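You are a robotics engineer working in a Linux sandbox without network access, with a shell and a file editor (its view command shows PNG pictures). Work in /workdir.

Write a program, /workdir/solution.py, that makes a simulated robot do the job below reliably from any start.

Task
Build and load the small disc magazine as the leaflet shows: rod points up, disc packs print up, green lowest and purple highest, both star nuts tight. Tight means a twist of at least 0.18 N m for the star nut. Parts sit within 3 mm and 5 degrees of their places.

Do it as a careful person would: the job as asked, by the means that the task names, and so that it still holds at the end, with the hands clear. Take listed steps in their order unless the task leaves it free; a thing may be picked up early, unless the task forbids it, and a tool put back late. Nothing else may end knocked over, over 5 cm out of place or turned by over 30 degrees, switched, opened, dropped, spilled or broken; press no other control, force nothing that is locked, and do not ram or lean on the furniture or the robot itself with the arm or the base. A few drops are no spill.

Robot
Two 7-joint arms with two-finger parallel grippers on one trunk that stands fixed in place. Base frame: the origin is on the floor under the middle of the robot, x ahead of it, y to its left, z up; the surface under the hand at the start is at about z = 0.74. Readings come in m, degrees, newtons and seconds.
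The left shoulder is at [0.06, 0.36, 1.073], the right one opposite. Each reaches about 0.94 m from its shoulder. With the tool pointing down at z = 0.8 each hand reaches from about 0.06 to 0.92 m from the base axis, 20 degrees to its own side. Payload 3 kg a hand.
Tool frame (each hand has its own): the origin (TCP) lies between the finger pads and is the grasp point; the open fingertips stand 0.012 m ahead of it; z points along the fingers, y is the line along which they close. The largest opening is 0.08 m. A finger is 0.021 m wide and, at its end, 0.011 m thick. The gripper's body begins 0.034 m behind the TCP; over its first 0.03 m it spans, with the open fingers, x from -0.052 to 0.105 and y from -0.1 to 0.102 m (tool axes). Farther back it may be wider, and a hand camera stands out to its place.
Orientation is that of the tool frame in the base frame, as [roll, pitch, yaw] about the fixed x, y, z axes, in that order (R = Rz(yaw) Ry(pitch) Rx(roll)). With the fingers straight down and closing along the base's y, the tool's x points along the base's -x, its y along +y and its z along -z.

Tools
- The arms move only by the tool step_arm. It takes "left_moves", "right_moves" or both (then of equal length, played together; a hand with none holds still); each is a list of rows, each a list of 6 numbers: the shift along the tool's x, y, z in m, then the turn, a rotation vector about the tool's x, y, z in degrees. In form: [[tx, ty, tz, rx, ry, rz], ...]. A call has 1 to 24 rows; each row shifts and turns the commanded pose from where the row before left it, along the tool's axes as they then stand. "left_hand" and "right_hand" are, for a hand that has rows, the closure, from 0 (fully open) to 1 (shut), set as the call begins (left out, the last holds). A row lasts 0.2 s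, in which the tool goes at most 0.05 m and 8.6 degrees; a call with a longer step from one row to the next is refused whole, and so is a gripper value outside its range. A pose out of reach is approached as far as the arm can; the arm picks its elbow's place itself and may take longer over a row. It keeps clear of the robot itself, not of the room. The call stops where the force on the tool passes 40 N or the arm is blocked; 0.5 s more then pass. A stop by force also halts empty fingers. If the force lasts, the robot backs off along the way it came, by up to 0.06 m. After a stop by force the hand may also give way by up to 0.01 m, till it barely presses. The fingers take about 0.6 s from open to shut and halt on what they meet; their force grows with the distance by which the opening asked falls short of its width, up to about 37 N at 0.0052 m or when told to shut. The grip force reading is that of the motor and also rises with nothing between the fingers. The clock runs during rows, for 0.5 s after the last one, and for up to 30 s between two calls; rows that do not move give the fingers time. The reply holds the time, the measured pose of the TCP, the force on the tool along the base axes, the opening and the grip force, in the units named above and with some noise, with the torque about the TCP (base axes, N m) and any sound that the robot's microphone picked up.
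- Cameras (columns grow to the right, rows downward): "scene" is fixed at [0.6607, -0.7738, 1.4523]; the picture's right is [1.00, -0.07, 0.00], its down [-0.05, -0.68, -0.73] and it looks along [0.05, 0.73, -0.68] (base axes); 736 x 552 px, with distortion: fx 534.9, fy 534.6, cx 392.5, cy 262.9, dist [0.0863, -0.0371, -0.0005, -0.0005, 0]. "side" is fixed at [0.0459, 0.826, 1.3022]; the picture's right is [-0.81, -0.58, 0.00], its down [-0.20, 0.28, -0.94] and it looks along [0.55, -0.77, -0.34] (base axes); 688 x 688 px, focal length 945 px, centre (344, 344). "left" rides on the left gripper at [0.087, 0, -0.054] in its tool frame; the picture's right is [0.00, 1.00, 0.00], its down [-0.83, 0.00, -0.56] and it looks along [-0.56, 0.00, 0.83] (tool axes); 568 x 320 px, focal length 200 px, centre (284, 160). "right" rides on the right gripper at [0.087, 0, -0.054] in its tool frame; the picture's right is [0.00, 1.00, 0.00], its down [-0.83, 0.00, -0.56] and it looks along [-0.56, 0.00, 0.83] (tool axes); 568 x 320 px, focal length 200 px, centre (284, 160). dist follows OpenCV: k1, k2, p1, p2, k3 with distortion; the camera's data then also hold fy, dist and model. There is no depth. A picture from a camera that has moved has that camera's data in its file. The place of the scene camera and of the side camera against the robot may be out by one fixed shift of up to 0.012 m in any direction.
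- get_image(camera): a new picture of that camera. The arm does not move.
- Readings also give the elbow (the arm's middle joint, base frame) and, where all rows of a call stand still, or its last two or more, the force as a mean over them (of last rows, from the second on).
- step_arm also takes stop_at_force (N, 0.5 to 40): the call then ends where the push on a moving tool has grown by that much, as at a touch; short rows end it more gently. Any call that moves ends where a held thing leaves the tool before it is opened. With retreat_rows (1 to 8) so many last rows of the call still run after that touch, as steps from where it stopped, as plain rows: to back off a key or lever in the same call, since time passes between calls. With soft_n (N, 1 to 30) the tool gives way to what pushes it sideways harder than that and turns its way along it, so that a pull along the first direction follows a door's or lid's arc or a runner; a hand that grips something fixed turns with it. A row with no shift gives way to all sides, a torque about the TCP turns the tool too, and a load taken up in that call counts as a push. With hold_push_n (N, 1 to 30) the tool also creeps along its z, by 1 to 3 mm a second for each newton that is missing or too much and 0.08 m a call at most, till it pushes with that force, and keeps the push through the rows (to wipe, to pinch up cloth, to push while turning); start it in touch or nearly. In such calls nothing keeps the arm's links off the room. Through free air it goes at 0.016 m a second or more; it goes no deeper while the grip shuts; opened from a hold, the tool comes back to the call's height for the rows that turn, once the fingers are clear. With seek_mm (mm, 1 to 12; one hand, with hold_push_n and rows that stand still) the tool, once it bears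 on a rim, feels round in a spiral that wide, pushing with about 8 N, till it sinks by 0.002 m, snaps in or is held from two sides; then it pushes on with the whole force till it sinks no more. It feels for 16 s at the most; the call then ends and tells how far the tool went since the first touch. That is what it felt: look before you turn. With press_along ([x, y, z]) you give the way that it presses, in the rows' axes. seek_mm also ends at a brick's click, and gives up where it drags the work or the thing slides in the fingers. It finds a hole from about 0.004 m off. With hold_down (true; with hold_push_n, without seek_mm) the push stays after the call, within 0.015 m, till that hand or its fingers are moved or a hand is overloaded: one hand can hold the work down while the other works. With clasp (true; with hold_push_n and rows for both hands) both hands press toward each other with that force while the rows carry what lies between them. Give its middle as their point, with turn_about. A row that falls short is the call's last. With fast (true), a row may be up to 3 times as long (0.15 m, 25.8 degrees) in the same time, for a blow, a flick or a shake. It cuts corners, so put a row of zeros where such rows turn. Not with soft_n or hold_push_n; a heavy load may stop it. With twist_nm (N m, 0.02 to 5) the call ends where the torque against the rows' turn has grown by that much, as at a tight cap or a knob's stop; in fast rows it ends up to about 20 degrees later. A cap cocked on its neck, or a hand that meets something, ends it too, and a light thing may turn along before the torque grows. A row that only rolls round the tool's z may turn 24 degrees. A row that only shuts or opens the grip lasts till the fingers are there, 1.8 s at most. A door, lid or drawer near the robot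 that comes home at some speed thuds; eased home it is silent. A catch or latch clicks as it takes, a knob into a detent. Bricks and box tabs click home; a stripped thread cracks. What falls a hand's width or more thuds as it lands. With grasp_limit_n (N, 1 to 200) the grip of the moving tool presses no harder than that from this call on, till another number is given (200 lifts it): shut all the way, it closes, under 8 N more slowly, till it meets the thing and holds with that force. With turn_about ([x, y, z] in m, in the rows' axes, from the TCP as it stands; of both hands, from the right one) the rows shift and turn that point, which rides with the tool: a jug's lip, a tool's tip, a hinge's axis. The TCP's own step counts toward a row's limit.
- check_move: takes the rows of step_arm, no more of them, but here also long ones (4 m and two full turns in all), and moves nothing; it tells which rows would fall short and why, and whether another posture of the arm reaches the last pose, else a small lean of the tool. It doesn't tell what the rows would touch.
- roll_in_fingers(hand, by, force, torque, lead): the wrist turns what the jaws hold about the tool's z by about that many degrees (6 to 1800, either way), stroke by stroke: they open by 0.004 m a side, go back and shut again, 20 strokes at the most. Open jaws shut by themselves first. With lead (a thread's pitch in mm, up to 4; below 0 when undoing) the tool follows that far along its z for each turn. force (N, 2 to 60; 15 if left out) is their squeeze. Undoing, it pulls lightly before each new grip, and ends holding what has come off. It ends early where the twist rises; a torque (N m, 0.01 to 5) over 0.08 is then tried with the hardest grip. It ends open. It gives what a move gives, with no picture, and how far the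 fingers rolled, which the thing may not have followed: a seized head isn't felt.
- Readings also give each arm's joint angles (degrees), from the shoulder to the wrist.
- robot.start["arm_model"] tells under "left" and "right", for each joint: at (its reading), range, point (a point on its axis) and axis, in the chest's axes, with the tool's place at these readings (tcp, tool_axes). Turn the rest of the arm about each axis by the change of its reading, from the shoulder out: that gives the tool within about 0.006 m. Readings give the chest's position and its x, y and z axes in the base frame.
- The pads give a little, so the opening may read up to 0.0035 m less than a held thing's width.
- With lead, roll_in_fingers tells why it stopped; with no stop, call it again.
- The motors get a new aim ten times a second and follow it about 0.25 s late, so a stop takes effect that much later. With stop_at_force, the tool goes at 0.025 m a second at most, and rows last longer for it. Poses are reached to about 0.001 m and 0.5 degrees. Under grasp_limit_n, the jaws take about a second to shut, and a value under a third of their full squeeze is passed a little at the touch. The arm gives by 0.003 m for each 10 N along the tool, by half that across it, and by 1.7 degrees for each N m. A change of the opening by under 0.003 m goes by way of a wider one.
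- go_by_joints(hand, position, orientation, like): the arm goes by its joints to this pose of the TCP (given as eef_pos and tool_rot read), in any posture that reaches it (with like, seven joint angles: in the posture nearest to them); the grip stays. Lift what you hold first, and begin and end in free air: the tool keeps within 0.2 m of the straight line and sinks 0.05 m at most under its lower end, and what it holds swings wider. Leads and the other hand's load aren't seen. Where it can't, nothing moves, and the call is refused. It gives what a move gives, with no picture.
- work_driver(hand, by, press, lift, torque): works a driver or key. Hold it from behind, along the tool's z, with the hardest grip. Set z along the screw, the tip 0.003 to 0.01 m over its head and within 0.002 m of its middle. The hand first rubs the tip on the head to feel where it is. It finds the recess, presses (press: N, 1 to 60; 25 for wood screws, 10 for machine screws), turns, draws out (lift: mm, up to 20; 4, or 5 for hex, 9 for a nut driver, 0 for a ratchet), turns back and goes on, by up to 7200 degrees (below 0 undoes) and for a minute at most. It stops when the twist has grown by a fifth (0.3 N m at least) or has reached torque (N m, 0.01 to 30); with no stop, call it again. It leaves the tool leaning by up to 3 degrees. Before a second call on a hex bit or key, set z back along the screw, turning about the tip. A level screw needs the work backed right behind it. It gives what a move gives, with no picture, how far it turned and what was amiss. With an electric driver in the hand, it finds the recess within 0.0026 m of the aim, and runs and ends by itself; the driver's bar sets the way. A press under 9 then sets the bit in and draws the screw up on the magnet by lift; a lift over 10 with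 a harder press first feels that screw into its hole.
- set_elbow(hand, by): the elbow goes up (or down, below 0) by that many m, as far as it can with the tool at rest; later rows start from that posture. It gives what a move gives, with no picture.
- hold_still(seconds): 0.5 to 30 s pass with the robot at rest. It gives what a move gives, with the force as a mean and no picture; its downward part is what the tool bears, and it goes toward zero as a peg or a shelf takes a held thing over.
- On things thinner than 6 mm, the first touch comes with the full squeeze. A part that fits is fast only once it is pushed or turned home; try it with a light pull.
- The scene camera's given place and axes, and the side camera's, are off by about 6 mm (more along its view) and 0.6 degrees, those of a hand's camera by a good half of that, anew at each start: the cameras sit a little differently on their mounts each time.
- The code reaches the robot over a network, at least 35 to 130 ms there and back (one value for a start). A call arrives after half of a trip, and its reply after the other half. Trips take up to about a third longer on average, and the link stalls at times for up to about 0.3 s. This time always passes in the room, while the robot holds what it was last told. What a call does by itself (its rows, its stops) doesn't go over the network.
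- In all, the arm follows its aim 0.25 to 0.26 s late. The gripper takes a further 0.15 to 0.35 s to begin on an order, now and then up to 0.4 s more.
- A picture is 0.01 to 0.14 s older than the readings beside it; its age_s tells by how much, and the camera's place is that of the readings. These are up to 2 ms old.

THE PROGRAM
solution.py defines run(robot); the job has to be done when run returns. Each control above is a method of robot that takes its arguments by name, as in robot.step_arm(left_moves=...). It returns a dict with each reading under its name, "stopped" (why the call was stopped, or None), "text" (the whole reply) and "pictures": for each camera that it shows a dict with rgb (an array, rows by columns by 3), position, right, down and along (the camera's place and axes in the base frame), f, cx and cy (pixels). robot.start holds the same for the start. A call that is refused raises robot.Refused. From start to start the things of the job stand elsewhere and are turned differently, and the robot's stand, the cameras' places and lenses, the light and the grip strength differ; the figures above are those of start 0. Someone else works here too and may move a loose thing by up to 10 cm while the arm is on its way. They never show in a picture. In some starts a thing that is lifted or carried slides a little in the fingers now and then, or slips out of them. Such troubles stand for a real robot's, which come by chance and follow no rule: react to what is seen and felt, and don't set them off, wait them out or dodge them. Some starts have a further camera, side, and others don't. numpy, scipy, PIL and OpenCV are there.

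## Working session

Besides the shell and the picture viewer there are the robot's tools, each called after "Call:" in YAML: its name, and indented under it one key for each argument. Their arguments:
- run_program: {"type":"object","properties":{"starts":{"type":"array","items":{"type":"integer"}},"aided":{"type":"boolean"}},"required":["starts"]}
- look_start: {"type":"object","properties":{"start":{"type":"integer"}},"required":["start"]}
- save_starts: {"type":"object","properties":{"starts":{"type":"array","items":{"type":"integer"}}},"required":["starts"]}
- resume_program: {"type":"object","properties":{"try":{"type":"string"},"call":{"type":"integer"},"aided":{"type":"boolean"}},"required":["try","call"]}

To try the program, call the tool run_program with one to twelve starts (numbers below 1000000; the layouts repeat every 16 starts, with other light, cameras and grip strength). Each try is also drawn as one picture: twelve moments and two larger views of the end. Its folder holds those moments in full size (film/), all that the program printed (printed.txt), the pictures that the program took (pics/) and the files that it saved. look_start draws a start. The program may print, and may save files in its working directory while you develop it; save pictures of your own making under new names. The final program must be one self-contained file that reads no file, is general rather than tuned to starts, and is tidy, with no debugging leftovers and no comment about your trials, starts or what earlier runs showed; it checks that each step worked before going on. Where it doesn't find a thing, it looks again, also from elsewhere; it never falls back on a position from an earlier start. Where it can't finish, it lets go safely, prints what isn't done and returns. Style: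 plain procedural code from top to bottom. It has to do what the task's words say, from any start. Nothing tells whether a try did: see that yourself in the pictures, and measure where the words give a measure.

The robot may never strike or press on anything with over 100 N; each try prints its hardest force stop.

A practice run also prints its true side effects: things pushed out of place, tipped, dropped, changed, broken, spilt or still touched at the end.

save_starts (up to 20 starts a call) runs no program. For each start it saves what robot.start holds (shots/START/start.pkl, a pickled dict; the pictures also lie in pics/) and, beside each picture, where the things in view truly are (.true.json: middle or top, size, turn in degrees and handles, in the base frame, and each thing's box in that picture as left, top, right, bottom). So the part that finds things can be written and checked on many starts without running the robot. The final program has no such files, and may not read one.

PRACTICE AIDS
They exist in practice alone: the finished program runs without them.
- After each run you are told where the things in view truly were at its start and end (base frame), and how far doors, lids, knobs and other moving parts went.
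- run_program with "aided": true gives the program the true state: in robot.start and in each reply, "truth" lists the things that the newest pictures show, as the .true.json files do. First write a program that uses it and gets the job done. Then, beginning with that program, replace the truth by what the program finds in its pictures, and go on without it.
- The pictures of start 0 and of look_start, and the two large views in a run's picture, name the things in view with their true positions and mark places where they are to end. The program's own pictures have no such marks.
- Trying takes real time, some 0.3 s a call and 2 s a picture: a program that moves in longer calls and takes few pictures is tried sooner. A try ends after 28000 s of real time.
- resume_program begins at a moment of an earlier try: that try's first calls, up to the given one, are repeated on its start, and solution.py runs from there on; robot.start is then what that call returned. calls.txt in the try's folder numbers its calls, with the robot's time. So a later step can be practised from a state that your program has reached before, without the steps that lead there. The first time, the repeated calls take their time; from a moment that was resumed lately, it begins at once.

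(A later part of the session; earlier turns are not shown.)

Call:
run_program:
  starts: [140,141,142,143,144,145,146,147,148,149,150,151]
  aided: true

```text
start 140: the program ran to its end; ended at 1249 s after 548 calls; force stops 0; side effects: loader rod1 is still touched; picture: runs/027_start140/film.png
truly, at the start (base frame, m): lift cylinder middle [0.65, 0.045, 0.764], turned -61.0 degrees; lift plate middle [0.833, 0.183, 0.747], turned 163.0 degrees; guide rod middle [0.72, 0.23, 0.801], turned -91.0 degrees; guide rod middle [0.719, 0.184, 0.801], turned -91.0 degrees; guide rod middle [0.718, 0.138, 0.801], turned -91.0 degrees; guide rod middle [0.717, 0.092, 0.801], turned -91.0 degrees; fine disc pack middle [0.607, -0.192, 0.747], turned 1.0 degrees; medium disc pack middle [0.588, 0.12, 0.747], turned 38.0 degrees; coarse disc pack middle [0.726, -0.166, 0.747], turned 168.0 degrees; ring plate middle [0.728, -0.243, 0.745], turned -179.0 degrees; star nut middle [0.706, -0.368, 0.749], turned -19.0 degrees; star nut middle [0.85, -0.228, 0.749], turned -121.0 degrees; rod block middle [0.718, 0.161, 0.754], turned -91.0 degrees
truly, at the end (base frame, m): lift cylinder middle [0.73, -0.03, 0.772], turned 38.0 degrees; lift plate middle [0.73, -0.029, 0.792], turned 93.0 degrees; guide rod middle [0.748, -0.004, 0.801], turned -52.0 degrees; guide rod middle [0.62, 0.228, 0.842], turned -138.0 degrees; guide rod middle [0.718, 0.138, 0.801], turned -91.0 degrees; guide rod middle [0.748, -0.055, 0.801], turned 116.0 degrees; fine disc pack middle [0.607, -0.192, 0.747], turned 1.0 degrees; medium disc pack middle [0.588, 0.12, 0.747], turned 38.0 degrees; coarse disc pack middle [0.726, -0.166, 0.747], turned 168.0 degrees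; ring plate middle [0.728, -0.243, 0.745], turned -179.0 degrees; star nut middle [0.706, -0.368, 0.749], turned -19.0 degrees; star nut middle [0.85, -0.228, 0.749], turned -121.0 degrees; rod block middle [0.718, 0.161, 0.754], turned -91.0 degrees
The rod 4 slipped out of the fingers.
The rod 1 slipped out of the fingers.
The rod 1 slipped out of the fingers.
The rod 1 slipped out of the fingers.
The right arm was stopped: stopped in row 2 (right hand): the held thing left the tool; the commanded pose is now the measured one
The rod 3 slipped out of the fingers.
The right arm fell short of its aim.
LOST There is no place to put the rod 3 down.

start 141: the program ran to its end; ended at 1187 s after 483 calls; force stops 0; side effects: none; picture: runs/027_start141/film.png
truly, at the start (base frame, m): lift cylinder middle [0.776, -0.183, 0.764], turned -20.0 degrees; lift plate middle [0.565, 0.045, 0.747], turned 103.0 degrees; guide rod middle [0.864, 0.275, 0.801], turned -121.0 degrees; guide rod middle [0.841, 0.235, 0.801], turned -121.0 degrees; guide rod middle [0.817, 0.196, 0.801], turned -121.0 degrees; guide rod middle [0.793, 0.156, 0.801], turned -121.0 degrees; fine disc pack middle [0.913, -0.153, 0.747], turned -57.0 degrees; medium disc pack middle [0.667, 0.099, 0.747], turned 18.0 degrees; coarse disc pack middle [0.686, -0.434, 0.747], turned -174.0 degrees; ring plate middle [0.644, -0.15, 0.745], turned -84.0 degrees; star nut middle [0.874, 0.038, 0.749], turned 25.0 degrees; star nut middle [0.815, -0.315, 0.749], turned -172.0 degrees; rod block middle [0.829, 0.215, 0.754], turned -121.0 degrees
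truly, at the end (base frame, m): lift cylinder middle [0.73, -0.03, 0.772], turned 38.0 degrees; lift plate middle [0.73, -0.031, 0.792], turned 112.0 degrees; guide rod middle [0.748, -0.056, 0.801], turned 12.0 degrees; guide rod middle [0.748, -0.004, 0.801], turned -153.0 degrees; guide rod middle [0.721, 0.33, 0.793], turned -115.0 degrees; guide rod middle [0.856, 0.07, 0.745], turned 136.0 degrees; fine disc pack middle [0.913, -0.153, 0.747], turned -57.0 degrees; medium disc pack middle [0.667, 0.099, 0.747], turned 18.0 degrees; coarse disc pack middle [0.686, -0.434, 0.747], turned -174.0 degrees; ring plate middle [0.644, -0.15, 0.745], turned -84.0 degrees; star nut middle [0.616, 0.316, 0.749], turned 166.0 degrees; star nut middle [0.815, -0.315, 0.749], turned -172.0 degrees; rod block middle [0.829, 0.215, 0.754], turned -121.0 degrees; leaflet middle [1.093, -0.05, 0.873], turned -87.0 degrees
The rod 1 slipped out of the fingers.
The rod 2 slipped out of the fingers.
LOST There is no way to take the rod.
The rod 3 slipped out of the fingers.
The rod 4 slipped out of the fingers.
LOST There is no way to take the rod.

start 142: the program ran to its end; ended at 848 s after 429 calls; force stops 0; side effects: none; picture: runs/027_start142/film.png
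truly, at the start (base frame, m): lift cylinder middle [0.596, 0.069, 0.764], turned 6.0 degrees; lift plate middle [0.585, 0.133, 0.747], turned 172.0 degrees; guide rod middle [0.808, 0.332, 0.801], turned -77.0 degrees; guide rod middle [0.819, 0.287, 0.801], turned -77.0 degrees; guide rod middle [0.829, 0.242, 0.801], turned -77.0 degrees; guide rod middle [0.84, 0.197, 0.801], turned -77.0 degrees; fine disc pack middle [0.608, -0.149, 0.747], turned 88.0 degrees; medium disc pack middle [0.813, 0.032, 0.747], turned -176.0 degrees; coarse disc pack middle [0.622, 0.006, 0.747], turned -89.0 degrees; ring plate middle [0.748, -0.217, 0.745], turned 10.0 degrees; star nut middle [0.624, -0.254, 0.749], turned -120.0 degrees; star nut middle [0.818, -0.099, 0.749], turned -42.0 degrees; rod block middle [0.824, 0.265, 0.754], turned -77.0 degrees
truly, at the end (base frame, m): lift cylinder middle [0.73, 0.019, 0.772], turned 14.0 degrees; lift plate middle [0.73, 0.019, 0.792], turned 176.0 degrees; guide rod middle [0.748, 0.045, 0.801], turned 76.0 degrees; guide rod middle [0.748, -0.006, 0.801], turned -116.0 degrees; guide rod middle [0.712, 0.045, 0.801], turned -116.0 degrees; guide rod middle [0.712, -0.006, 0.801], turned 101.0 degrees; fine disc pack middle [0.608, -0.149, 0.747], turned 88.0 degrees; medium disc pack middle [0.813, 0.032, 0.747], turned -176.0 degrees; coarse disc pack middle [0.622, 0.006, 0.747], turned -89.0 degrees; ring plate middle [0.748, -0.217, 0.745], turned 10.0 degrees; star nut middle [0.624, -0.254, 0.749], turned -120.0 degrees; star nut middle [0.818, -0.099, 0.749], turned -42.0 degrees; rod block middle [0.824, 0.265, 0.754], turned -77.0 degrees; leaflet middle [1.075, 0.028, 0.873], turned -87.0 degrees
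The rod 4 slipped out of the fingers.
The rod 3 slipped out of the fingers.
The block is not seen where it should be.
The rod 2 slipped out of the fingers.
The rod 1 slipped out of the fingers.

start 143: the program ran to its end; ended at 389 s after 182 calls; force stops 0; side effects: loader rod1 is still touched; picture: runs/027_start143/film.png
truly, at the start (base frame, m): lift cylinder middle [0.942, 0.304, 0.764], turned 125.0 degrees; lift plate middle [0.589, 0.289, 0.747], turned -140.0 degrees; guide rod middle [0.805, 0.376, 0.801], turned -92.0 degrees; guide rod middle [0.803, 0.33, 0.801], turned -92.0 degrees; guide rod middle [0.801, 0.284, 0.801], turned -92.0 degrees; guide rod middle [0.8, 0.238, 0.801], turned -92.0 degrees; fine disc pack middle [0.586, -0.24, 0.747], turned 61.0 degrees; medium disc pack middle [0.932, -0.226, 0.747], turned 172.0 degrees; coarse disc pack middle [0.745, -0.353, 0.747], turned 94.0 degrees; ring plate middle [0.772, -0.159, 0.745], turned -67.0 degrees; star nut middle [0.809, 0.025, 0.749], turned -65.0 degrees; star nut middle [0.606, -0.006, 0.749], turned 163.0 degrees
truly, at the end (base frame, m): lift cylinder middle [0.73, 0.07, 0.772], turned 169.0 degrees; lift plate middle [0.73, 0.069, 0.792], turned -152.0 degrees; guide rod middle [0.805, 0.376, 0.801], turned -92.0 degrees; guide rod middle [0.66, -0.169, 0.818], turned 142.0 degrees; guide rod middle [0.801, 0.284, 0.801], turned -92.0 degrees; guide rod middle [0.8, 0.238, 0.801], turned -92.0 degrees; fine disc pack middle [0.586, -0.24, 0.747], turned 61.0 degrees; medium disc pack middle [0.932, -0.226, 0.747], turned 172.0 degrees; coarse disc pack middle [0.745, -0.353, 0.747], turned 94.0 degrees; ring plate middle [0.772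, -0.159, 0.745], turned -67.0 degrees; star nut middle [0.809, 0.025, 0.749], turned -65.0 degrees; star nut middle [0.606, -0.006, 0.749], turned 163.0 degrees
The rod 3 slipped out of the fingers.
The fingers did not get hold of the rod 3.
LOST There is no place to put the rod 3 down.

start 144: the program ran to its end; ended at 832 s after 405 calls; force stops 0; side effects: none; picture: runs/027_start144/film.png
truly, at the start (base frame, m): lift cylinder middle [0.653, 0.13, 0.764], turned 120.0 degrees; lift plate middle [0.643, 0.06, 0.747], turned -76.0 degrees; guide rod middle [0.795, 0.247, 0.801], turned -53.0 degrees; guide rod middle [0.822, 0.21, 0.801], turned -53.0 degrees; guide rod middle [0.85, 0.174, 0.801], turned -53.0 degrees; guide rod middle [0.878, 0.137, 0.801], turned -53.0 degrees; fine disc pack middle [0.66, -0.191, 0.747], turned -25.0 degrees; medium disc pack middle [0.787, -0.256, 0.747], turned -148.0 degrees; coarse disc pack middle [0.693, -0.297, 0.747], turned -18.0 degrees; ring plate middle [0.757, -0.409, 0.745], turned 160.0 degrees; star nut middle [0.747, -0.152, 0.749], turned -12.0 degrees; star nut middle [0.867, -0.063, 0.749], turned -118.0 degrees; rod block middle [0.836, 0.192, 0.754], turned -53.0 degrees
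truly, at the end (base frame, m): lift cylinder middle [0.73, -0.03, 0.772], turned 151.0 degrees; lift plate middle [0.73, -0.03, 0.792], turned -83.0 degrees; guide rod middle [0.748, -0.005, 0.801], turned 54.0 degrees; guide rod middle [0.748, -0.055, 0.801], turned -106.0 degrees; guide rod middle [0.795, 0.005, 0.761], turned 118.0 degrees; guide rod middle [0.712, -0.005, 0.801], turned 151.0 degrees; fine disc pack middle [0.66, -0.191, 0.747], turned -25.0 degrees; medium disc pack middle [0.787, -0.256, 0.747], turned -148.0 degrees; coarse disc pack middle [0.693, -0.297, 0.747], turned -18.0 degrees; ring plate middle [0.757, -0.409, 0.745], turned 160.0 degrees; star nut middle [0.747, -0.152, 0.749], turned -12.0 degrees; star nut middle [0.867, -0.063, 0.749], turned -118.0 degrees; rod block middle [0.836, 0.192, 0.754], turned -53.0 degrees; leaflet middle [1.084, -0.096, 0.873], turned -85.0 degrees
The rod 4 slipped out of the fingers.
The rod 3 slipped out of the fingers.
The rod 2 slipped out of the fingers.
LOST There is no way to take the rod.
The rod 1 slipped out of the fingers.

start 145: the program ran to its end; ended at 734 s after 356 calls; force stops 0; side effects: loader rod3 is still touched; picture: runs/027_start145/film.png
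truly, at the start (base frame, m): lift cylinder middle [0.836, 0.159, 0.764], turned 126.0 degrees; lift plate middle [0.899, 0.305, 0.747], turned -134.0 degrees; guide rod middle [0.784, 0.485, 0.801], turned -88.0 degrees; guide rod middle [0.786, 0.439, 0.801], turned -88.0 degrees; guide rod middle [0.788, 0.393, 0.801], turned -88.0 degrees; guide rod middle [0.79, 0.347, 0.801], turned -88.0 degrees; fine disc pack middle [0.68, -0.105, 0.747], turned -168.0 degrees; medium disc pack middle [0.615, 0.209, 0.747], turned 50.0 degrees; coarse disc pack middle [0.665, 0.026, 0.747], turned -57.0 degrees; ring plate middle [0.819, -0.057, 0.745], turned 86.0 degrees; star nut middle [0.893, 0.152, 0.749], turned 23.0 degrees; star nut middle [0.661, 0.121, 0.749], turned 128.0 degrees
truly, at the end (base frame, m): lift cylinder middle [0.73, 0.17, 0.772], turned 56.0 degrees; lift plate middle [0.73, 0.17, 0.792], turned 130.0 degrees; guide rod middle [0.784, 0.485, 0.801], turned -88.0 degrees; guide rod middle [0.748, 0.144, 0.801], turned -57.0 degrees; guide rod middle [0.748, 0.195, 0.801], turned -107.0 degrees; guide rod middle [0.652, -0.269, 0.845], turned 179.0 degrees; fine disc pack middle [0.68, -0.105, 0.747], turned -168.0 degrees; medium disc pack middle [0.615, 0.209, 0.747], turned 50.0 degrees; coarse disc pack middle [0.665, 0.026, 0.747], turned -57.0 degrees; ring plate middle [0.819, -0.057, 0.745], turned 86.0 degrees; star nut middle [0.893, 0.152, 0.749], turned 23.0 degrees; star nut middle [0.661, 0.121, 0.749], turned 128.0 degrees; worn disc middle [0.72, -0.65, 0.754], turned -50.0 degrees
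The rod 2 slipped out of the fingers.
The rod 3 slipped out of the fingers.
The rod 1 slipped out of the fingers.
The left arm fell short of its aim.
LOST There is no place to put the rod 1 down.

start 146: the program ran to its end; ended at 1594 s after 695 calls; force stops 0; side effects: none; picture: runs/027_start146/film.png
truly, at the start (base frame, m): lift cylinder middle [0.564, 0.291, 0.764], turned 27.0 degrees; lift plate middle [0.689, 0.35, 0.747], turned 100.0 degrees; guide rod middle [0.797, 0.382, 0.801], turned -84.0 degrees; guide rod middle [0.802, 0.336, 0.801], turned -84.0 degrees; guide rod middle [0.806, 0.29, 0.801], turned -84.0 degrees; guide rod middle [0.811, 0.244, 0.801], turned -84.0 degrees; fine disc pack middle [0.667, -0.045, 0.747], turned -142.0 degrees; medium disc pack middle [0.644, 0.115, 0.747], turned -62.0 degrees; coarse disc pack middle [0.861, -0.24, 0.747], turned -141.0 degrees; ring plate middle [0.657, -0.346, 0.745], turned -109.0 degrees; star nut middle [0.716, 0.248, 0.749], turned 51.0 degrees; star nut middle [0.603, 0.044, 0.749], turned 131.0 degrees; rod block middle [0.804, 0.313, 0.754], turned -84.0 degrees
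truly, at the end (base frame, m): lift cylinder middle [0.73, 0.07, 0.772], turned -38.0 degrees; lift plate middle [0.73, 0.07, 0.792], turned 27.0 degrees; guide rod middle [0.712, 0.095, 0.801], turned -175.0 degrees; guide rod middle [0.712, 0.044, 0.801], turned -80.0 degrees; guide rod middle [0.748, 0.044, 0.801], turned -125.0 degrees; guide rod middle [0.748, 0.095, 0.801], turned -95.0 degrees; fine disc pack middle [0.732, 0.07, 0.806], turned -122.0 degrees; medium disc pack middle [0.732, 0.07, 0.821], turned -98.0 degrees; coarse disc pack middle [0.731, 0.069, 0.836], turned -83.0 degrees; ring plate middle [0.73, 0.07, 0.85], turned -90.0 degrees; star nut middle [0.73, 0.018, 0.864], turned 6.0 degrees; star nut middle [0.73, 0.122, 0.864], turned 79.0 degrees; rod block middle [0.804, 0.313, 0.754], turned -84.0 degrees
The red slipped out of the fingers.
The purple slipped out of the fingers.
The ring slipped out of the fingers.
The nut 2 slipped out of the fingers.
The magazine is built and loaded.

start 147: the program ran to its end; ended at 1173 s after 505 calls; force stops 0; side effects: none; picture: runs/027_start147/film.png
truly, at the start (base frame, m): lift cylinder middle [0.666, 0.201, 0.764], turned -70.0 degrees; lift plate middle [0.615, -0.084, 0.747], turned 40.0 degrees; guide rod middle [0.78, 0.278, 0.801], turned -64.0 degrees; guide rod middle [0.8, 0.236, 0.801], turned -64.0 degrees; guide rod middle [0.82, 0.195, 0.801], turned -64.0 degrees; guide rod middle [0.84, 0.153, 0.801], turned -64.0 degrees; fine disc pack middle [0.628, -0.198, 0.747], turned -172.0 degrees; medium disc pack middle [0.735, -0.328, 0.747], turned -122.0 degrees; coarse disc pack middle [0.849, -0.463, 0.747], turned 134.0 degrees; ring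 plate middle [0.864, -0.126, 0.745], turned -2.0 degrees; star nut middle [0.772, -0.235, 0.749], turned 44.0 degrees; star nut middle [0.59, -0.396, 0.749], turned -123.0 degrees; rod block middle [0.81, 0.215, 0.754], turned -64.0 degrees
truly, at the end (base frame, m): lift cylinder middle [0.73, -0.03, 0.772], turned -126.0 degrees; lift plate middle [0.73, -0.03, 0.792], turned 45.0 degrees; guide rod middle [0.748, -0.056, 0.801], turned -170.0 degrees; guide rod middle [0.748, -0.005, 0.801], turned -85.0 degrees; guide rod middle [0.712, -0.005, 0.801], turned -140.0 degrees; guide rod middle [0.712, -0.056, 0.801], turned -70.0 degrees; fine disc pack middle [0.731, -0.029, 0.806], turned -152.0 degrees; medium disc pack middle [0.731, -0.03, 0.821], turned -92.0 degrees; coarse disc pack middle [0.73, -0.03, 0.836], turned -166.0 degrees; ring plate middle [0.73, -0.03, 0.85], turned 90.0 degrees; star nut middle [0.73, -0.082, 0.864], turned 36.0 degrees; star nut middle [0.73, 0.022, 0.864], turned -113.0 degrees
The ring slipped out of the fingers.
The ring is not seen where it should be.
The nut 1 slipped out of the fingers.
The magazine is built and loaded.

start 148: the program ran to its end; ended at 1436 s after 593 calls; force stops 0; side effects: none; picture: runs/027_start148/film.png
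truly, at the start (base frame, m): lift cylinder middle [0.599, -0.017, 0.764], turned 139.0 degrees; lift plate middle [0.805, 0.005, 0.747], turned 128.0 degrees; guide rod middle [0.702, 0.355, 0.801], turned -82.0 degrees; guide rod middle [0.709, 0.309, 0.801], turned -82.0 degrees; guide rod middle [0.716, 0.264, 0.801], turned -82.0 degrees; guide rod middle [0.722, 0.218, 0.801], turned -82.0 degrees; fine disc pack middle [0.648, -0.104, 0.747], turned 100.0 degrees; medium disc pack middle [0.654, 0.125, 0.747], turned 71.0 degrees; coarse disc pack middle [0.627, -0.232, 0.747], turned -11.0 degrees; ring plate middle [0.806, -0.177, 0.745], turned 101.0 degrees; star nut middle [0.9, 0.094, 0.749], turned 54.0 degrees; star nut middle [0.797, 0.08, 0.749], turned -143.0 degrees; rod block middle [0.712, 0.287, 0.754], turned -82.0 degrees
truly, at the end (base frame, m): lift cylinder middle [0.73, 0.07, 0.772], turned 156.0 degrees; lift plate middle [0.73, 0.07, 0.792], turned -141.0 degrees; guide rod middle [0.748, 0.044, 0.801], turned -130.0 degrees; guide rod middle [0.712, 0.044, 0.801], turned -76.0 degrees; guide rod middle [0.712, 0.095, 0.801], turned -165.0 degrees; guide rod middle [0.748, 0.095, 0.801], turned -90.0 degrees; fine disc pack middle [0.73, 0.071, 0.806], turned 103.0 degrees; medium disc pack middle [0.73, 0.069, 0.821], turned -5.0 degrees; coarse disc pack middle [0.731, 0.069, 0.836], turned 14.0 degrees; ring plate middle [0.73, 0.069, 0.85], turned 90.0 degrees; star nut middle [0.73, 0.018, 0.864], turned -16.0 degrees; star nut middle [0.73, 0.122, 0.864], turned 107.0 degrees; rod block middle [0.712, 0.287, 0.754], turned -82.0 degrees
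The green is not seen where it should be.
The ring slipped out of the fingers.
The magazine is built and loaded.

start 149: the program ran to its end; ended at 1392 s after 591 calls; force stops 0; side effects: none; picture: runs/027_start149/film.png
truly, at the start (base frame, m): lift cylinder middle [0.569, 0.0, 0.764], turned -112.0 degrees; lift plate middle [0.676, 0.235, 0.747], turned 7.0 degrees; guide rod middle [0.885, 0.366, 0.801], turned -120.0 degrees; guide rod middle [0.863, 0.326, 0.801], turned -120.0 degrees; guide rod middle [0.84, 0.287, 0.801], turned -120.0 degrees; guide rod middle [0.817, 0.247, 0.801], turned -120.0 degrees; fine disc pack middle [0.592, -0.268, 0.747], turned 141.0 degrees; medium disc pack middle [0.562, 0.188, 0.747], turned 134.0 degrees; coarse disc pack middle [0.823, -0.063, 0.747], turned 98.0 degrees; ring plate middle [0.652, -0.033, 0.745], turned 103.0 degrees; star nut middle [0.618, 0.111, 0.749], turned -114.0 degrees; star nut middle [0.795, -0.158, 0.749], turned -108.0 degrees; rod block middle [0.851, 0.306, 0.754], turned -120.0 degrees
truly, at the end (base frame, m): lift cylinder middle [0.73, 0.069, 0.772], turned 160.0 degrees; lift plate middle [0.73, 0.069, 0.792], turned -54.0 degrees; guide rod middle [0.712, 0.044, 0.801], turned -155.0 degrees; guide rod middle [0.712, 0.095, 0.801], turned 145.0 degrees; guide rod middle [0.748, 0.044, 0.801], turned -160.0 degrees; guide rod middle [0.748, 0.095, 0.801], turned -130.0 degrees; fine disc pack middle [0.73, 0.069, 0.806], turned 158.0 degrees; medium disc pack middle [0.729, 0.068, 0.821], turned 120.0 degrees; coarse disc pack middle [0.73, 0.071, 0.836], turned 133.0 degrees; ring plate middle [0.73, 0.069, 0.85], turned 90.0 degrees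; star nut middle [0.73, 0.122, 0.864], turned -179.0 degrees; star nut middle [0.73, 0.018, 0.864], turned -117.0 degrees
The cylinder slipped out of the fingers.
The fingers met something on their way to the cylinder.
The green slipped out of the fingers.
The magazine is built and loaded.

start 150: the program ran to its end; ended at 984 s after 273 calls; force stops 1, the hardest at 44 N; side effects: none; picture: runs/027_start150/film.png
truly, at the start (base frame, m): lift cylinder middle [0.764, 0.231, 0.764], turned 173.0 degrees; lift plate middle [0.717, 0.138, 0.747], turned 137.0 degrees; guide rod middle [0.855, 0.226, 0.801], turned -97.0 degrees; guide rod middle [0.85, 0.18, 0.801], turned -97.0 degrees; guide rod middle [0.845, 0.135, 0.801], turned -97.0 degrees; guide rod middle [0.84, 0.089, 0.801], turned -97.0 degrees; fine disc pack middle [0.738, -0.33, 0.747], turned 120.0 degrees; medium disc pack middle [0.664, -0.306, 0.747], turned -90.0 degrees; coarse disc pack middle [0.722, -0.422, 0.747], turned 60.0 degrees; ring plate middle [0.654, -0.138, 0.745], turned -64.0 degrees; star nut middle [0.811, -0.142, 0.749], turned -73.0 degrees; star nut middle [0.752, -0.166, 0.749], turned 88.0 degrees
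truly, at the end (base frame, m): lift cylinder middle [0.644, 0.221, 0.753], turned -108.0 degrees; lift plate middle [0.717, 0.138, 0.747], turned 137.0 degrees; guide rod middle [0.855, 0.226, 0.801], turned -97.0 degrees; guide rod middle [0.85, 0.18, 0.801], turned -97.0 degrees; guide rod middle [0.845, 0.135, 0.801], turned -97.0 degrees; guide rod middle [0.84, 0.089, 0.801], turned -97.0 degrees; fine disc pack middle [0.738, -0.33, 0.747], turned 120.0 degrees; medium disc pack middle [0.664, -0.306, 0.747], turned -90.0 degrees; coarse disc pack middle [0.722, -0.422, 0.747], turned 60.0 degrees; ring plate middle [0.654, -0.138, 0.745], turned -64.0 degrees; star nut middle [0.811, -0.142, 0.749], turned -73.0 degrees; star nut middle [0.752, -0.166, 0.749], turned 88.0 degrees; rod block middle [0.847, 0.157, 0.754], turned -97.0 degrees
The cylinder slipped out of the fingers.
The cylinder is not seen where it should be.
The left arm was stopped: stopped in row 13 (left hand): the force on the tool passed its limit at 44 N (the readings are from after the stop) (hand o
The right arm fell short of its aim.
The right arm fell short of its aim.
The right arm fell short of its aim.
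The right arm fell short of its aim.
The right arm fell short of its aim.
The right arm fell short of its aim.
The right arm fell short of its aim.
The right arm fell short of its aim.
The right arm fell short of its aim.
The right arm fell short of its aim.
The right arm fell short of its aim.
The right arm fell short of its aim.
The right arm fell short of its aim.
The right arm fell short of its aim.
The right arm fell short of its aim.
The right arm fell short of its aim.
Too many tries went wrong. Not fitted: cylinder, plate, rod, rod, rod, rod, green, red, purple, ring, nut, nut.

start 151: the program ran to its end; ended at 1191 s after 513 calls; force stops 0; side effects: none; picture: runs/027_start151/film.png
truly, at the start (base frame, m): lift cylinder middle [0.798, -0.074, 0.764], turned -152.0 degrees; lift plate middle [0.718, 0.069, 0.747], turned -56.0 degrees; guide rod middle [0.84, 0.168, 0.801], turned -97.0 degrees; guide rod middle [0.834, 0.122, 0.801], turned -97.0 degrees; guide rod middle [0.828, 0.077, 0.801], turned -97.0 degrees; guide rod middle [0.822, 0.031, 0.801], turned -97.0 degrees; fine disc pack middle [0.634, -0.084, 0.747], turned 1.0 degrees; medium disc pack middle [0.839, -0.342, 0.747], turned -15.0 degrees; coarse disc pack middle [0.612, -0.314, 0.747], turned 24.0 degrees; ring plate middle [0.67, -0.539, 0.745], turned 139.0 degrees; star nut middle [0.692, -0.346, 0.749], turned 53.0 degrees; star nut middle [0.791, -0.416, 0.749], turned 50.0 degrees
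truly, at the end (base frame, m): lift cylinder middle [0.73, -0.13, 0.772], turned -59.0 degrees; lift plate middle [0.73, -0.13, 0.792], turned 9.0 degrees; guide rod middle [0.712, -0.105, 0.801], turned -117.0 degrees; guide rod middle [0.748, -0.105, 0.801], turned -70.0 degrees; guide rod middle [0.712, -0.156, 0.801], turned -96.0 degrees; guide rod middle [0.748, -0.156, 0.801], turned -40.0 degrees; fine disc pack middle [0.73, -0.13, 0.806], turned 71.0 degrees; medium disc pack middle [0.731, -0.131, 0.821], turned 25.0 degrees; coarse disc pack middle [0.73, -0.13, 0.836], turned 43.0 degrees; ring plate middle [0.73, -0.131, 0.85], turned -90.0 degrees; star nut middle [0.73, -0.182, 0.864], turned 43.0 degrees; star nut middle [0.73, -0.078, 0.864], turned 60.0 degrees
The purple is not seen where it should be.
The nut 2 slipped out of the fingers.
The magazine is built and loaded.
```

```bash
cd /workdir; ls; ls runs | tail -5; ls runs/027*/ | head -30
```

```text
__pycache__
ba0.py
bg
bg1
bgrun.sh
c1.py
c2.py
c3.py
c4.py
c5.py
c6.py
c7.py
cases
cases.py
data.py
dev.py
dev_solution.py
devlib.py
ed.py
exp1.py
exp2.py
exp3.py
exp4.py
exp5.py
final.py
final.sh
geo.py
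h1.py
h2.py
h3.py
handviz.py
harness.py
lost.py
mk.sh
mkheld.py
mkrods.py
modes.json
motion.py
moved.py
old
ortho.py
p1.py
p2.py
p3.py
p4.py
p5.py
p6.py
pics
pp.py
prog.py
prog_v1.py
rods
rp.py
runs
safe_v1.py
safe_v2.py
sheet.py
shots
showlog.py
sl.py
slides.py
slides2.py
solution.py
start0
t.py
t1.py
t10.py
t11.py
t12.py
t13.py
t14.py
t15.py
t16.py
t17.py
t18.py
t19.py
t2.py
t20.py
t3.py
t4.py
t5.py
t6.py
t7.py
t8.py
t9.py
tab.py
touches.py
v
viz.py
x.py
027_start147
027_start148
027_start149
027_start150
027_start151
runs/027_start140/:
calls.txt
dbg.txt
film
film.png
log.pkl
log0253.pkl
log0443.pkl
pics
printed.txt
solution.py
step_113.pkl
step_132.pkl
step_226.pkl
step_243.pkl
step_284.pkl
step_319.pkl
step_355.pkl
step_36.pkl
step_387.pkl
step_415.pkl
step_416.pkl
step_478.pkl
step_495.pkl
step_547.pkl
step_74.pkl
views_145.pkl
views_158.pkl
views_255.pkl
views_267.pkl
```

```bash
cd /workdir; cat p5.py
```

```text
# ---------------------------------------------------------------- choosing how to hold and place a part

# Width across the fingers and height of the fingertips over the foot of an upright part that is to be fitted.
FITTING_GRIP = {"cylinder": (0.008, 0.0385), "plate": (0.05, 0.005), "rod": (0.01, 0.078), "ring": (0.058, 0.0025),
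                "nut": (0.03, 0.0075), **{colour: (0.05, 0.006) for colour in PACKS}}

# For any other grip: the width, and the points along and up the part that the pads may be aimed at.
HOLDS = {"cylinder": (0.026, [(0, 0.018), (0, 0.027), (0, 0.009)]), "plate": (0.05, [(0, 0.0067)]), "nut": (0.03, [(0, 0.012)]),
         "rod": (0.01, [(0, up) for up in (0.05, 0.035, 0.07, 0.089, 0.018)]),
         "ring": (0.058, [(along, 0.0045) for along in (0, 0.02, -0.02, 0.04, -0.04)]),
         **{colour: (0.05, [(0, 0.0075)]) for colour in PACKS}}

# Heights of a part's foot over the table: when it is seated, the most from which it may be left to sink into its seat,
# the most at which it has passed every rim, and the height at which it first meets one.
SEATING = {"cylinder": (0.008, 0.012, 0.022, 0.0275), "plate": (0.045, 0.048, 0.054, 0.057), "rod": (0.008, 0.011, 0.02, 0.0275),
           "green": (0.059, 0.064, 0.069, 0.114), "red": (0.074, 0.076, 0.084, 0.114), "purple": (0.089, 0.09, 0.099, 0.114),
           "ring": (0.105, 0.105, 0.111, 0.122), "nut": (0.115, 0.121, 0.132, 0.122)}
TALL = ("cylinder", "rod")
MOST_LEAN = 52
BACKS = np.arange(0, 0.0151, 0.001)
HANDOVER = (0.64, 0, 1.0)


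def seats(kind, hand="left"):
    """The frames, as that arm sees them, of the seats on the base at which a part of that kind is still missing."""
    places = {"rod": ROD_HOLES, "nut": POSTS}.get(kind, [(0, 0)])
    return {place: state["bases"][hand] @ upright(*place, SEATING[kind][0])
            for place in places if (kind, place) not in state["fitted"].values()}


def turns_of(kind, frame, step=5):
    """All the frames in which a part lies the same way."""
    return frame @ turn("z", np.arange(0, 360, step if is_round(kind) else 180))


def seat_goals(kind):
    return turns_of(kind, at_height(next(iter(seats(kind).values())), TABLE + SEATING[kind][1]))


def grip_frame(along, up, pitch):
    """A tool frame in a part's frame; the fingers close along the part's x."""
    return upright(0, along, up, 90) @ turn("y", pitch) @ DOWN


def fitting_grips(kind, rolls=(0,)):
    """Ways to hold an upright part from above, plainest first, as (awkwardness, lean, tool frame in the part's, width)."""
    width, tips = FITTING_GRIP[kind]
    ways = []
    for pitch, roll in itertools.product([0] if kind == "nut" else range(-45, 46, 5), rolls):
        height = tips + 0.012 * np.cos(np.radians(pitch)) + 0.0105 * np.sin(np.radians(abs(pitch))) + 0.0002 * abs(roll)
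        ways.append((abs(roll) / 20, abs(pitch), grip_frame(0, height, pitch) @ turn("x", roll), width))
    return sorted(ways, key=lambda way: way[0] + way[1] / 40)


def any_grips(kind, frame):
    """Ways to hold a part as it lies, plainest first, in the same form. The pads must reach well onto its sides."""
    width, aims = HOLDS[kind]
    tilt = np.degrees(np.arccos(np.clip(frame[2, 2], -1, 1)))
    points, ways = skin(kind), []
    pitches = [pitch for pitch in range(-175, 181, 5) if abs(abs(pitch) - tilt) < MOST_LEAN and (pitch % 10 == 0 or pitch % 45 == 0)]
    for pitch, (along, up), shift, roll in itertools.product(pitches, aims, (0, -0.006, 0.006), (0, -4, 4, -8, 8) if tilt < 1 else (0,)):
        sides = [(side * width / 2, along, z) for side in (-1, 1) for z in np.linspace(*SHAPES[kind][0][5:7], 40)]
        grips = grip_frame(along, up, pitch) @ turn("x", roll) @ shifted(np.eye(4), [(shift, 0, -0.001 - back) for back in BACKS])
        x, _, z = np.moveaxis(carried(inv(grips), sides), -1, 0)
        bites = -outside(x, z, 0.0105, 0.012, 0).reshape(-1, 2, 40).min(2).max(1)
        tips = carried(turns_of(kind, frame, 180)[:, None] @ grips, np.vstack(finger_corners(width + 2 * GAP)))[..., 2].min(2).max(0)
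        usable = np.flatnonzero((bites > 0.0025) & (carried(inv(grips), points)[..., 2].min(1) > -0.03) & (tips > TABLE + 0.0007))
        for index in usable[::2]:
            awkward = 200 * max(0.008 - bites[index], 0) + 30 * abs(shift) + 12 * norm(np.subtract((along, up), aims[0])) + abs(roll) / 10
            ways.append((awkward, abs(abs(pitch) - tilt), grips[index], width))
    return sorted(ways, key=lambda way: way[0] + way[1] / 40)


def easiest(hand, tools, opening, prisms, least_room):
    """Of these tool frames, the one with most room, reach and wrist travel to spare, as (ease, frame); or None."""
    poses, spare = as_poses(hand, tools), spare_reach(hand, tools)
    wound = np.abs(HANDS[hand] * (poses[:, 5] - bearing(hand, poses)) + 45)
    lean = norm(poses[:, 3:5], axis=1)
    tips = carried(tools, np.vstack(finger_corners(opening)))[..., 2].min(1)
    usable = np.flatnonzero((spare > 0) & (wound < 145) & (lean < MOST_LEAN) & (tips > TABLE + 0.0007))
    if not len(usable):
        return None
    few = arm_balls(hand, tools[usable], opening, np.r_[0:2 * len(FINGER):9, -len(BODY):0:23, -9:0])
    most_room = np.zeros(len(tools))
    most_room[usable] = gaps_of(few.reshape(-1, 4), prisms).reshape(len(few), -1).min(1)
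    comfort = np.minimum(spare, 0.025) / 0.04 - 0.4 * (wound / 145) ** 3 - lean / 80 - np.abs(tools[:, 2, 1])
    for failed in state["failed"]:
        comfort -= norm(tools[:, :3, :3] - failed[:3, :3], axis=(1, 2)) + 20 * norm((tools - failed)[:, :3, 3], axis=1) < 0.7
    most_ease, best = comfort + np.minimum(most_room / 0.008, 1), None
    for index in sorted(np.flatnonzero(most_room > least_room), key=lambda index: -most_ease[index]):
        if best and best[0] >= most_ease[index]:
            break
        free = room(hand, tools[index], opening, prisms)
        ease = comfort[index] + min(free / 0.008, 1)
        if free > least_room and (best is None or ease > best[0]):
            best = ease, tools[index]
    return best


def easiest_take(name, hand, grip, width, prisms):
    tools = turns_of(kind_of(name), state["things"][name]) @ grip
    tools = tools[np.abs(tools[:, 2, 1]) < 0.42]
    return len(tools) and easiest(hand, tools, width + 2 * GAP, prisms, 0.002)


def squared(frame):
    """A part's frame in the tool's once the pads have centred it and turned it square."""
    axis = unit(frame[:3, 2] * (1, 0, 1))
    across = np.array([0, np.copysign(1, frame[1, 0]), 0])
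    return np.vstack([np.c_[across, np.cross(axis, across), axis, frame[:3, 3] * (1, 0, 1)], (0, 0, 0, 1)])


def plan_move(name, goals, grips):
    """The easiest way for one hand to take a part from where it is to one of the goal frames, or None."""
    prisms, best = obstacles([name]), None
    for awkward, lean, grip, width in grips:
        if best and best["ease"] > 3.25 - awkward - lean / 40:
            break
        puts = goals @ inv(squared(inv(grip)))
        for hand in HANDS if puts[:, 2, 2].min() < -np.cos(np.radians(MOST_LEAN)) else ():
            take = easiest_take(name, hand, grip, width, prisms)
            put = take and easiest(hand, puts, width + 2 * GAP, prisms, 0.001)
            if put and (best is None or take[0] + put[0] - awkward > best["ease"]):
                best = {"ease": take[0] + put[0] - awkward, "name": name, "hand": hand, "opening": width + 2 * GAP,
                        "take": take[1], "put": put[1]}
    return best


def meeting(hand, grip, width, next_grip, next_width):
    """Tool frames at which a hand can pass a part to the other one, their fingers closing crosswise; or None."""
    side, lean = HANDS[hand], np.degrees(np.arccos(np.clip(-grip[2, 2], -1, 1))) / 2
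    for twist in (-90 * side, 90 * side):
        giver = upright(*HANDOVER) @ turn("x", -side * lean) @ turn("z", twist) @ DOWN
        for taker in giver @ inv(grip) @ turn("z", np.array([-90, 90])) @ next_grip:
            if side * taker[1, 2] > 0.3 and taker[2, 2] < 0.3 and taker[0, 0] < -0.7:
                ours, theirs = arm_balls(hand, giver, width + 2 * GAP), arm_balls(OTHER[hand], taker, next_width + 2 * GAP)
                if np.min(norm(ours[:, None, :3] - theirs[:, :3], axis=-1) - ours[:, 3:] - theirs[:, 3]) > 0.004:
                    return giver, taker
    return None


def meeting_place(tools, openings):
    """The two hands' tool frames, shifted together to the lowest place where they have room to meet and to part."""
    prisms, spots = obstacles(), np.array([(x, y, 0) for x in (0.7, 0.66, 0.62) for y in np.linspace(-0.24, 0.24, 9)])
    for height, spot in itertools.product((0.83, 0.86, 0.9, 0.95), spots[np.argsort(-handiness(spots, prisms) - 0.3 * spots[:, 0])]):
        there = {hand: shifted(tool, spot + height * UP - HANDOVER) for hand, tool in tools.items()}
        if all(spare_reach(hand, tool) > 0.02 and room(hand, tool @ upright(0, 0, -back), openings[hand], prisms) > 0.018
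               for hand, tool in there.items() for back in (0, 0.06, 0.12)):
            return there
    return tools


def plan_handover(name, goals):
    """A way for one hand to take a part that has toppled, and for the other to take it over and set it upright; or None."""
    kind, prisms, frame = kind_of(name), obstacles([name]), state["things"][name]
    ends = {hand: [(grip, width, put[1]) for _, _, grip, width in fitting_grips(kind)[:9]
                   for put in [easiest(hand, goals @ grip, width + 2 * GAP, prisms, 0.001)] if put][:3] for hand in HANDS}
    for _, _, grip, width in any_grips(kind, frame) if is_round(kind) else ():
        for hand in HANDS:
            take = ends[OTHER[hand]] and easiest_take(name, hand, grip, width, prisms)
            for next_grip, next_width, put in ends[OTHER[hand]] if take else ():
                tools = meeting(hand, grip, width, next_grip, next_width)
                if tools:
                    return {"ease": take[0], "name": name, "hand": hand, "opening": width + 2 * GAP, "take": take[1], "put": put,
                            "handover": (*tools, next_grip, next_width)}
    return None


def plan_fit(name):
    """A plan that brings a part to its seat, or None. Of parts that have toppled, only a rod is fitted as it is taken."""
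    kind, frame = kind_of(name), state["things"][name]
    if is_upright(frame):
        return plan_move(name, seat_goals(kind), fitting_grips(kind))
    if kind != "rod":
        return None
    if frame[2, 2] > 0.8:
        return plan_move(name, seat_goals(kind), any_grips(kind, frame))
    return plan_handover(name, seat_goals(kind)) or plan_move(name, seat_goals(kind), any_grips(kind, frame))


def plan_with(changes, planner, name):
    """The plan that there would be with some things in other places, or gone."""
    things = state["things"]
    state["things"] = {key: frame for key, frame in {**things, **changes}.items() if frame is not None}
    plan = planner(name)
    state["things"] = things
    return plan


def staging_spots(name, keep_free=()):
    """Free places on the table, handiest first, where the part would be clear of the given balls."""
    top = TABLE + skin(kind_of(name))[:, 2].max() + 0.01
    prisms = np.array([*obstacles([name])] + [(x, y, 1, 0, *[radius] * 3, TABLE) for x, y, z, radius in keep_free if z - radius < top])
    size = norm(skin(kind_of(name)) - middle_of(kind_of(name))[:3, 3], axis=1).max()
    x, y, bare = np.stack([MAP_X, MAP_Y, state["bare"]])[:, ::5, ::5].reshape(3, -1)
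    spots = np.c_[x, y, np.full_like(x, TABLE)][bare > min(size, 0.04) + 0.02]
    spots = spots[distances(spots, prisms).min(0) > size + 0.02]
    spots, chosen = spots[np.argsort(-handiness(spots, prisms))], []
    while len(spots) and len(chosen) < 8:
        chosen.append(spots[0])
        spots = spots[norm(spots - spots[0], axis=1) > 0.07]
    return chosen


def lying_goals(name, frame):
    """Frames in which a part rests on the free places of the table with the same side up as in that frame."""
    kind = kind_of(name)
    level = at_rest(kind, frame)
    level = shifted(level, -(level @ middle_of(kind))[:3, 3] * (1, 1, 0))
    return np.array([upright(*spot[:2], 0, yaw) @ level for spot in staging_spots(name) for yaw in range(0, 360, 20)]).reshape(-1, 4, 4)


def plan_shift(name, keep_free=()):
    """A plan that sets a part upright on a place of the table from which it can be fitted, or None."""
    kind, frame, goals = kind_of(name), state["things"][name], []
    for spot in staging_spots(name, keep_free) if kind != "rod" or is_upright(frame) else ():
        for yaw in [0] if is_round(kind) else range(0, 180, 30):
            plan = plan_with({name: upright(*spot, yaw)}, plan_fit, name)
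            if plan and plan["ease"] > 1.2:
                goals += list(turns_of(kind, upright(*spot, yaw), 20))
    if not goals:
        return None
    goals = np.array(goals)
    if frame[2, 2] < 0.9:
        return plan_move(name, goals, any_grips(kind, frame)) or plan_handover(name, goals)
    from_above = fitting_grips(kind, range(-18, 19, 6) if kind in TALL else (0,))
    return plan_move(name, goals, sorted(from_above + any_grips(kind, frame), key=lambda way: way[0] + way[1] / 40))


def plan_lift_out(name):
    """A plan that lays a toppled part down again where it can be taken to be set upright, or None."""
    kind, frame = kind_of(name), state["things"][name]
    goals = [] if is_upright(frame) else lying_goals(name, frame)
    while len(goals):
        plan = plan_move(name, np.concatenate([turns_of(kind, goal, 180) for goal in goals]), any_grips(kind, frame))
        laid = plan and at_rest(kind, plan["put"] @ squared(inv(plan["take"]) @ frame))
        if plan is None or plan_with({name: laid}, plan_fit, name) or plan_with({name: laid}, plan_shift, name):
            return plan
        apart = norm(((goals - laid) @ middle_of(kind))[:, :3, 3], axis=1)
        goals = goals[(apart > apart.min() + 0.01) | (goals[:, :3, 2] @ laid[:3, 2] < 0.5)]
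    return None


def plan_clearing(name):
    """A plan that shifts a loose part that is in the way of taking or moving this one, or None."""
    loose = [other for other in state["things"] if other not in (name, "base", "block", *state["fitted"])]
    plans = (plan_with(dict.fromkeys(loose), planner, name) for planner in (plan_fit, plan_shift, plan_lift_out, plan_drag))
    plan = next(filter(None, plans), None)
    if plan is None:
        return None
    stroke = np.linspace(0, plan.get("pull", 0 * UP), 8)
    balls = np.vstack(arm_balls(plan["hand"], shifted(plan["take"], stroke), plan["opening"]))
    if "pull" in plan:
        balls = np.vstack([balls, as_balls(np.vstack(carried(shifted(state["things"][name], stroke), skin(kind_of(name)))), 0.03)])
    rooms = {other: gaps_of(balls, obstacles(set(state["things"]) - {other})).min() for other in loose}
    plans = (plan_shift(other, balls[::3]) for other in sorted(rooms, key=rooms.get) if rooms[other] < 0.004)
    return next(filter(None, plans), None)


def fingertip_places(aim, opening, finger):
    """Tool frames that set the tip of one finger, or of both when they are shut, on a point, and no other on the table."""
    leans = [(x, y, 0) for x in range(-49, 50, 7) for y in range(-49, 50, 7)]
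    tools = (rotated(leans)[:, None] @ turn("z", np.arange(0, 360, 15)) @ DOWN).reshape(-1, 4, 4)
    corners = carried(tools, finger_corners(opening)[finger] if opening else np.vstack(finger_corners(0)))
    low = np.exp((corners[..., 2:].min(1, keepdims=True) - corners[..., 2:]) / 0.002)
    tools = shifted(tools, aim - np.c_[np.sum(low * corners, 1)[:, :2] / low.sum(1), corners[..., 2].min(1)])
    return tools[carried(tools, np.vstack(finger_corners(opening)))[..., 2].min(1) > TABLE + 0.0025]


def contacts(kind, frame, pull):
    """Where a fingertip can be set to move a part that way, as (point, free run): on its top, or behind it if it would roll."""
    middle, radius = (frame @ middle_of(kind))[:3, 3], SHAPES[kind][0][2]
    across = np.cross(frame[:3, 2], UP)
    rolls = kind in TALL and norm(across) > 0.5
    aims = [middle + along * frame[:3, 2] for along in ((0, -0.03, 0.03) if rolls and kind == "rod" else (0,))]
    if rolls and abs(unit(pull) @ unit(across)) > 0.1:
        behind = -np.sign(pull @ across) * unit(across) * (radius + 0.016) - 0.4 * radius * UP
        return [(aim + behind, 0.01) for aim in aims if abs(unit(pull) @ unit(across)) > 0.8]
    top = carried(frame, skin(kind))[:, 2].max()
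    aims = carried(frame, [(0, -0.037, 0), (0, 0.037, 0)]) if kind == "ring" else aims
    return [(np.r_[aim[:2], top if is_upright(frame) else min(top, aim[2] + radius)], 0) for aim in aims]


def plan_drag(name):
    """A plan that moves a part over the table with a fingertip, to a handier place; or None. An open hand reaches farther."""
    kind, frame, prisms = kind_of(name), state["things"][name], obstacles([name])
    points, middle = carried(frame, skin(kind)), (frame @ middle_of(kind))[:3, 3]

    @functools.cache
    def starts(aim, run):
        found = [(start[0] - 3 * opening, start[1], hand, opening)
                 for hand, (opening, finger) in itertools.product(HANDS, ((0, 0), (OPEN, 0), (OPEN, 1)))
                 for start in [easiest(hand, fingertip_places(aim, opening, finger), opening, obstacles() if run else prisms, 0.002)] if start]
        return sorted(found, key=lambda start: -start[0])

    pulls = carried(turn("z", heading(frame) + np.arange(0, 360, 15)), [(length, 0, 0) for length in (0.03, 0.06, 0.09, 0.13)]).reshape(-1, 3)
    gains = handiness(middle + pulls, prisms) - handiness(middle[None], prisms) - norm(pulls, axis=1) / 10
    least = min(distances(points, prisms).min() - 0.0005, 0.003)
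    for pull in pulls[np.argsort(-gains)[:np.sum(gains > 0.005)]]:
        clear = distances(np.vstack(points + np.linspace(0, pull, 10)[:, None]), prisms).min() > least
        for aim, run in contacts(kind, frame, pull) if clear else ():
            stroke = pull + run * unit(pull)
            for _, start, hand, opening in starts(tuple(aim), run):
                if all(room(hand, tool, opening, prisms) > 0.002 and spare_reach(hand, tool) > 0 for tool in shifted(start, np.linspace(0, stroke, 10))):
                    return {"name": name, "hand": hand, "opening": opening, "take": start, "pull": stroke, "on top": not run}
    return None


def plan_remedy(names):
    """A plan that brings one of these parts nearer to being fitted, or None. Dragging would topple a tall part."""
    tall = any(kind_of(name) in TALL and is_upright(state["things"][name]) for name in names)
    planners = (plan_shift, plan_clearing, plan_drag) if tall else (plan_shift, plan_lift_out, plan_drag, plan_clearing)
    return next(filter(None, (planner(name) for planner in planners for name in names)), None)
```

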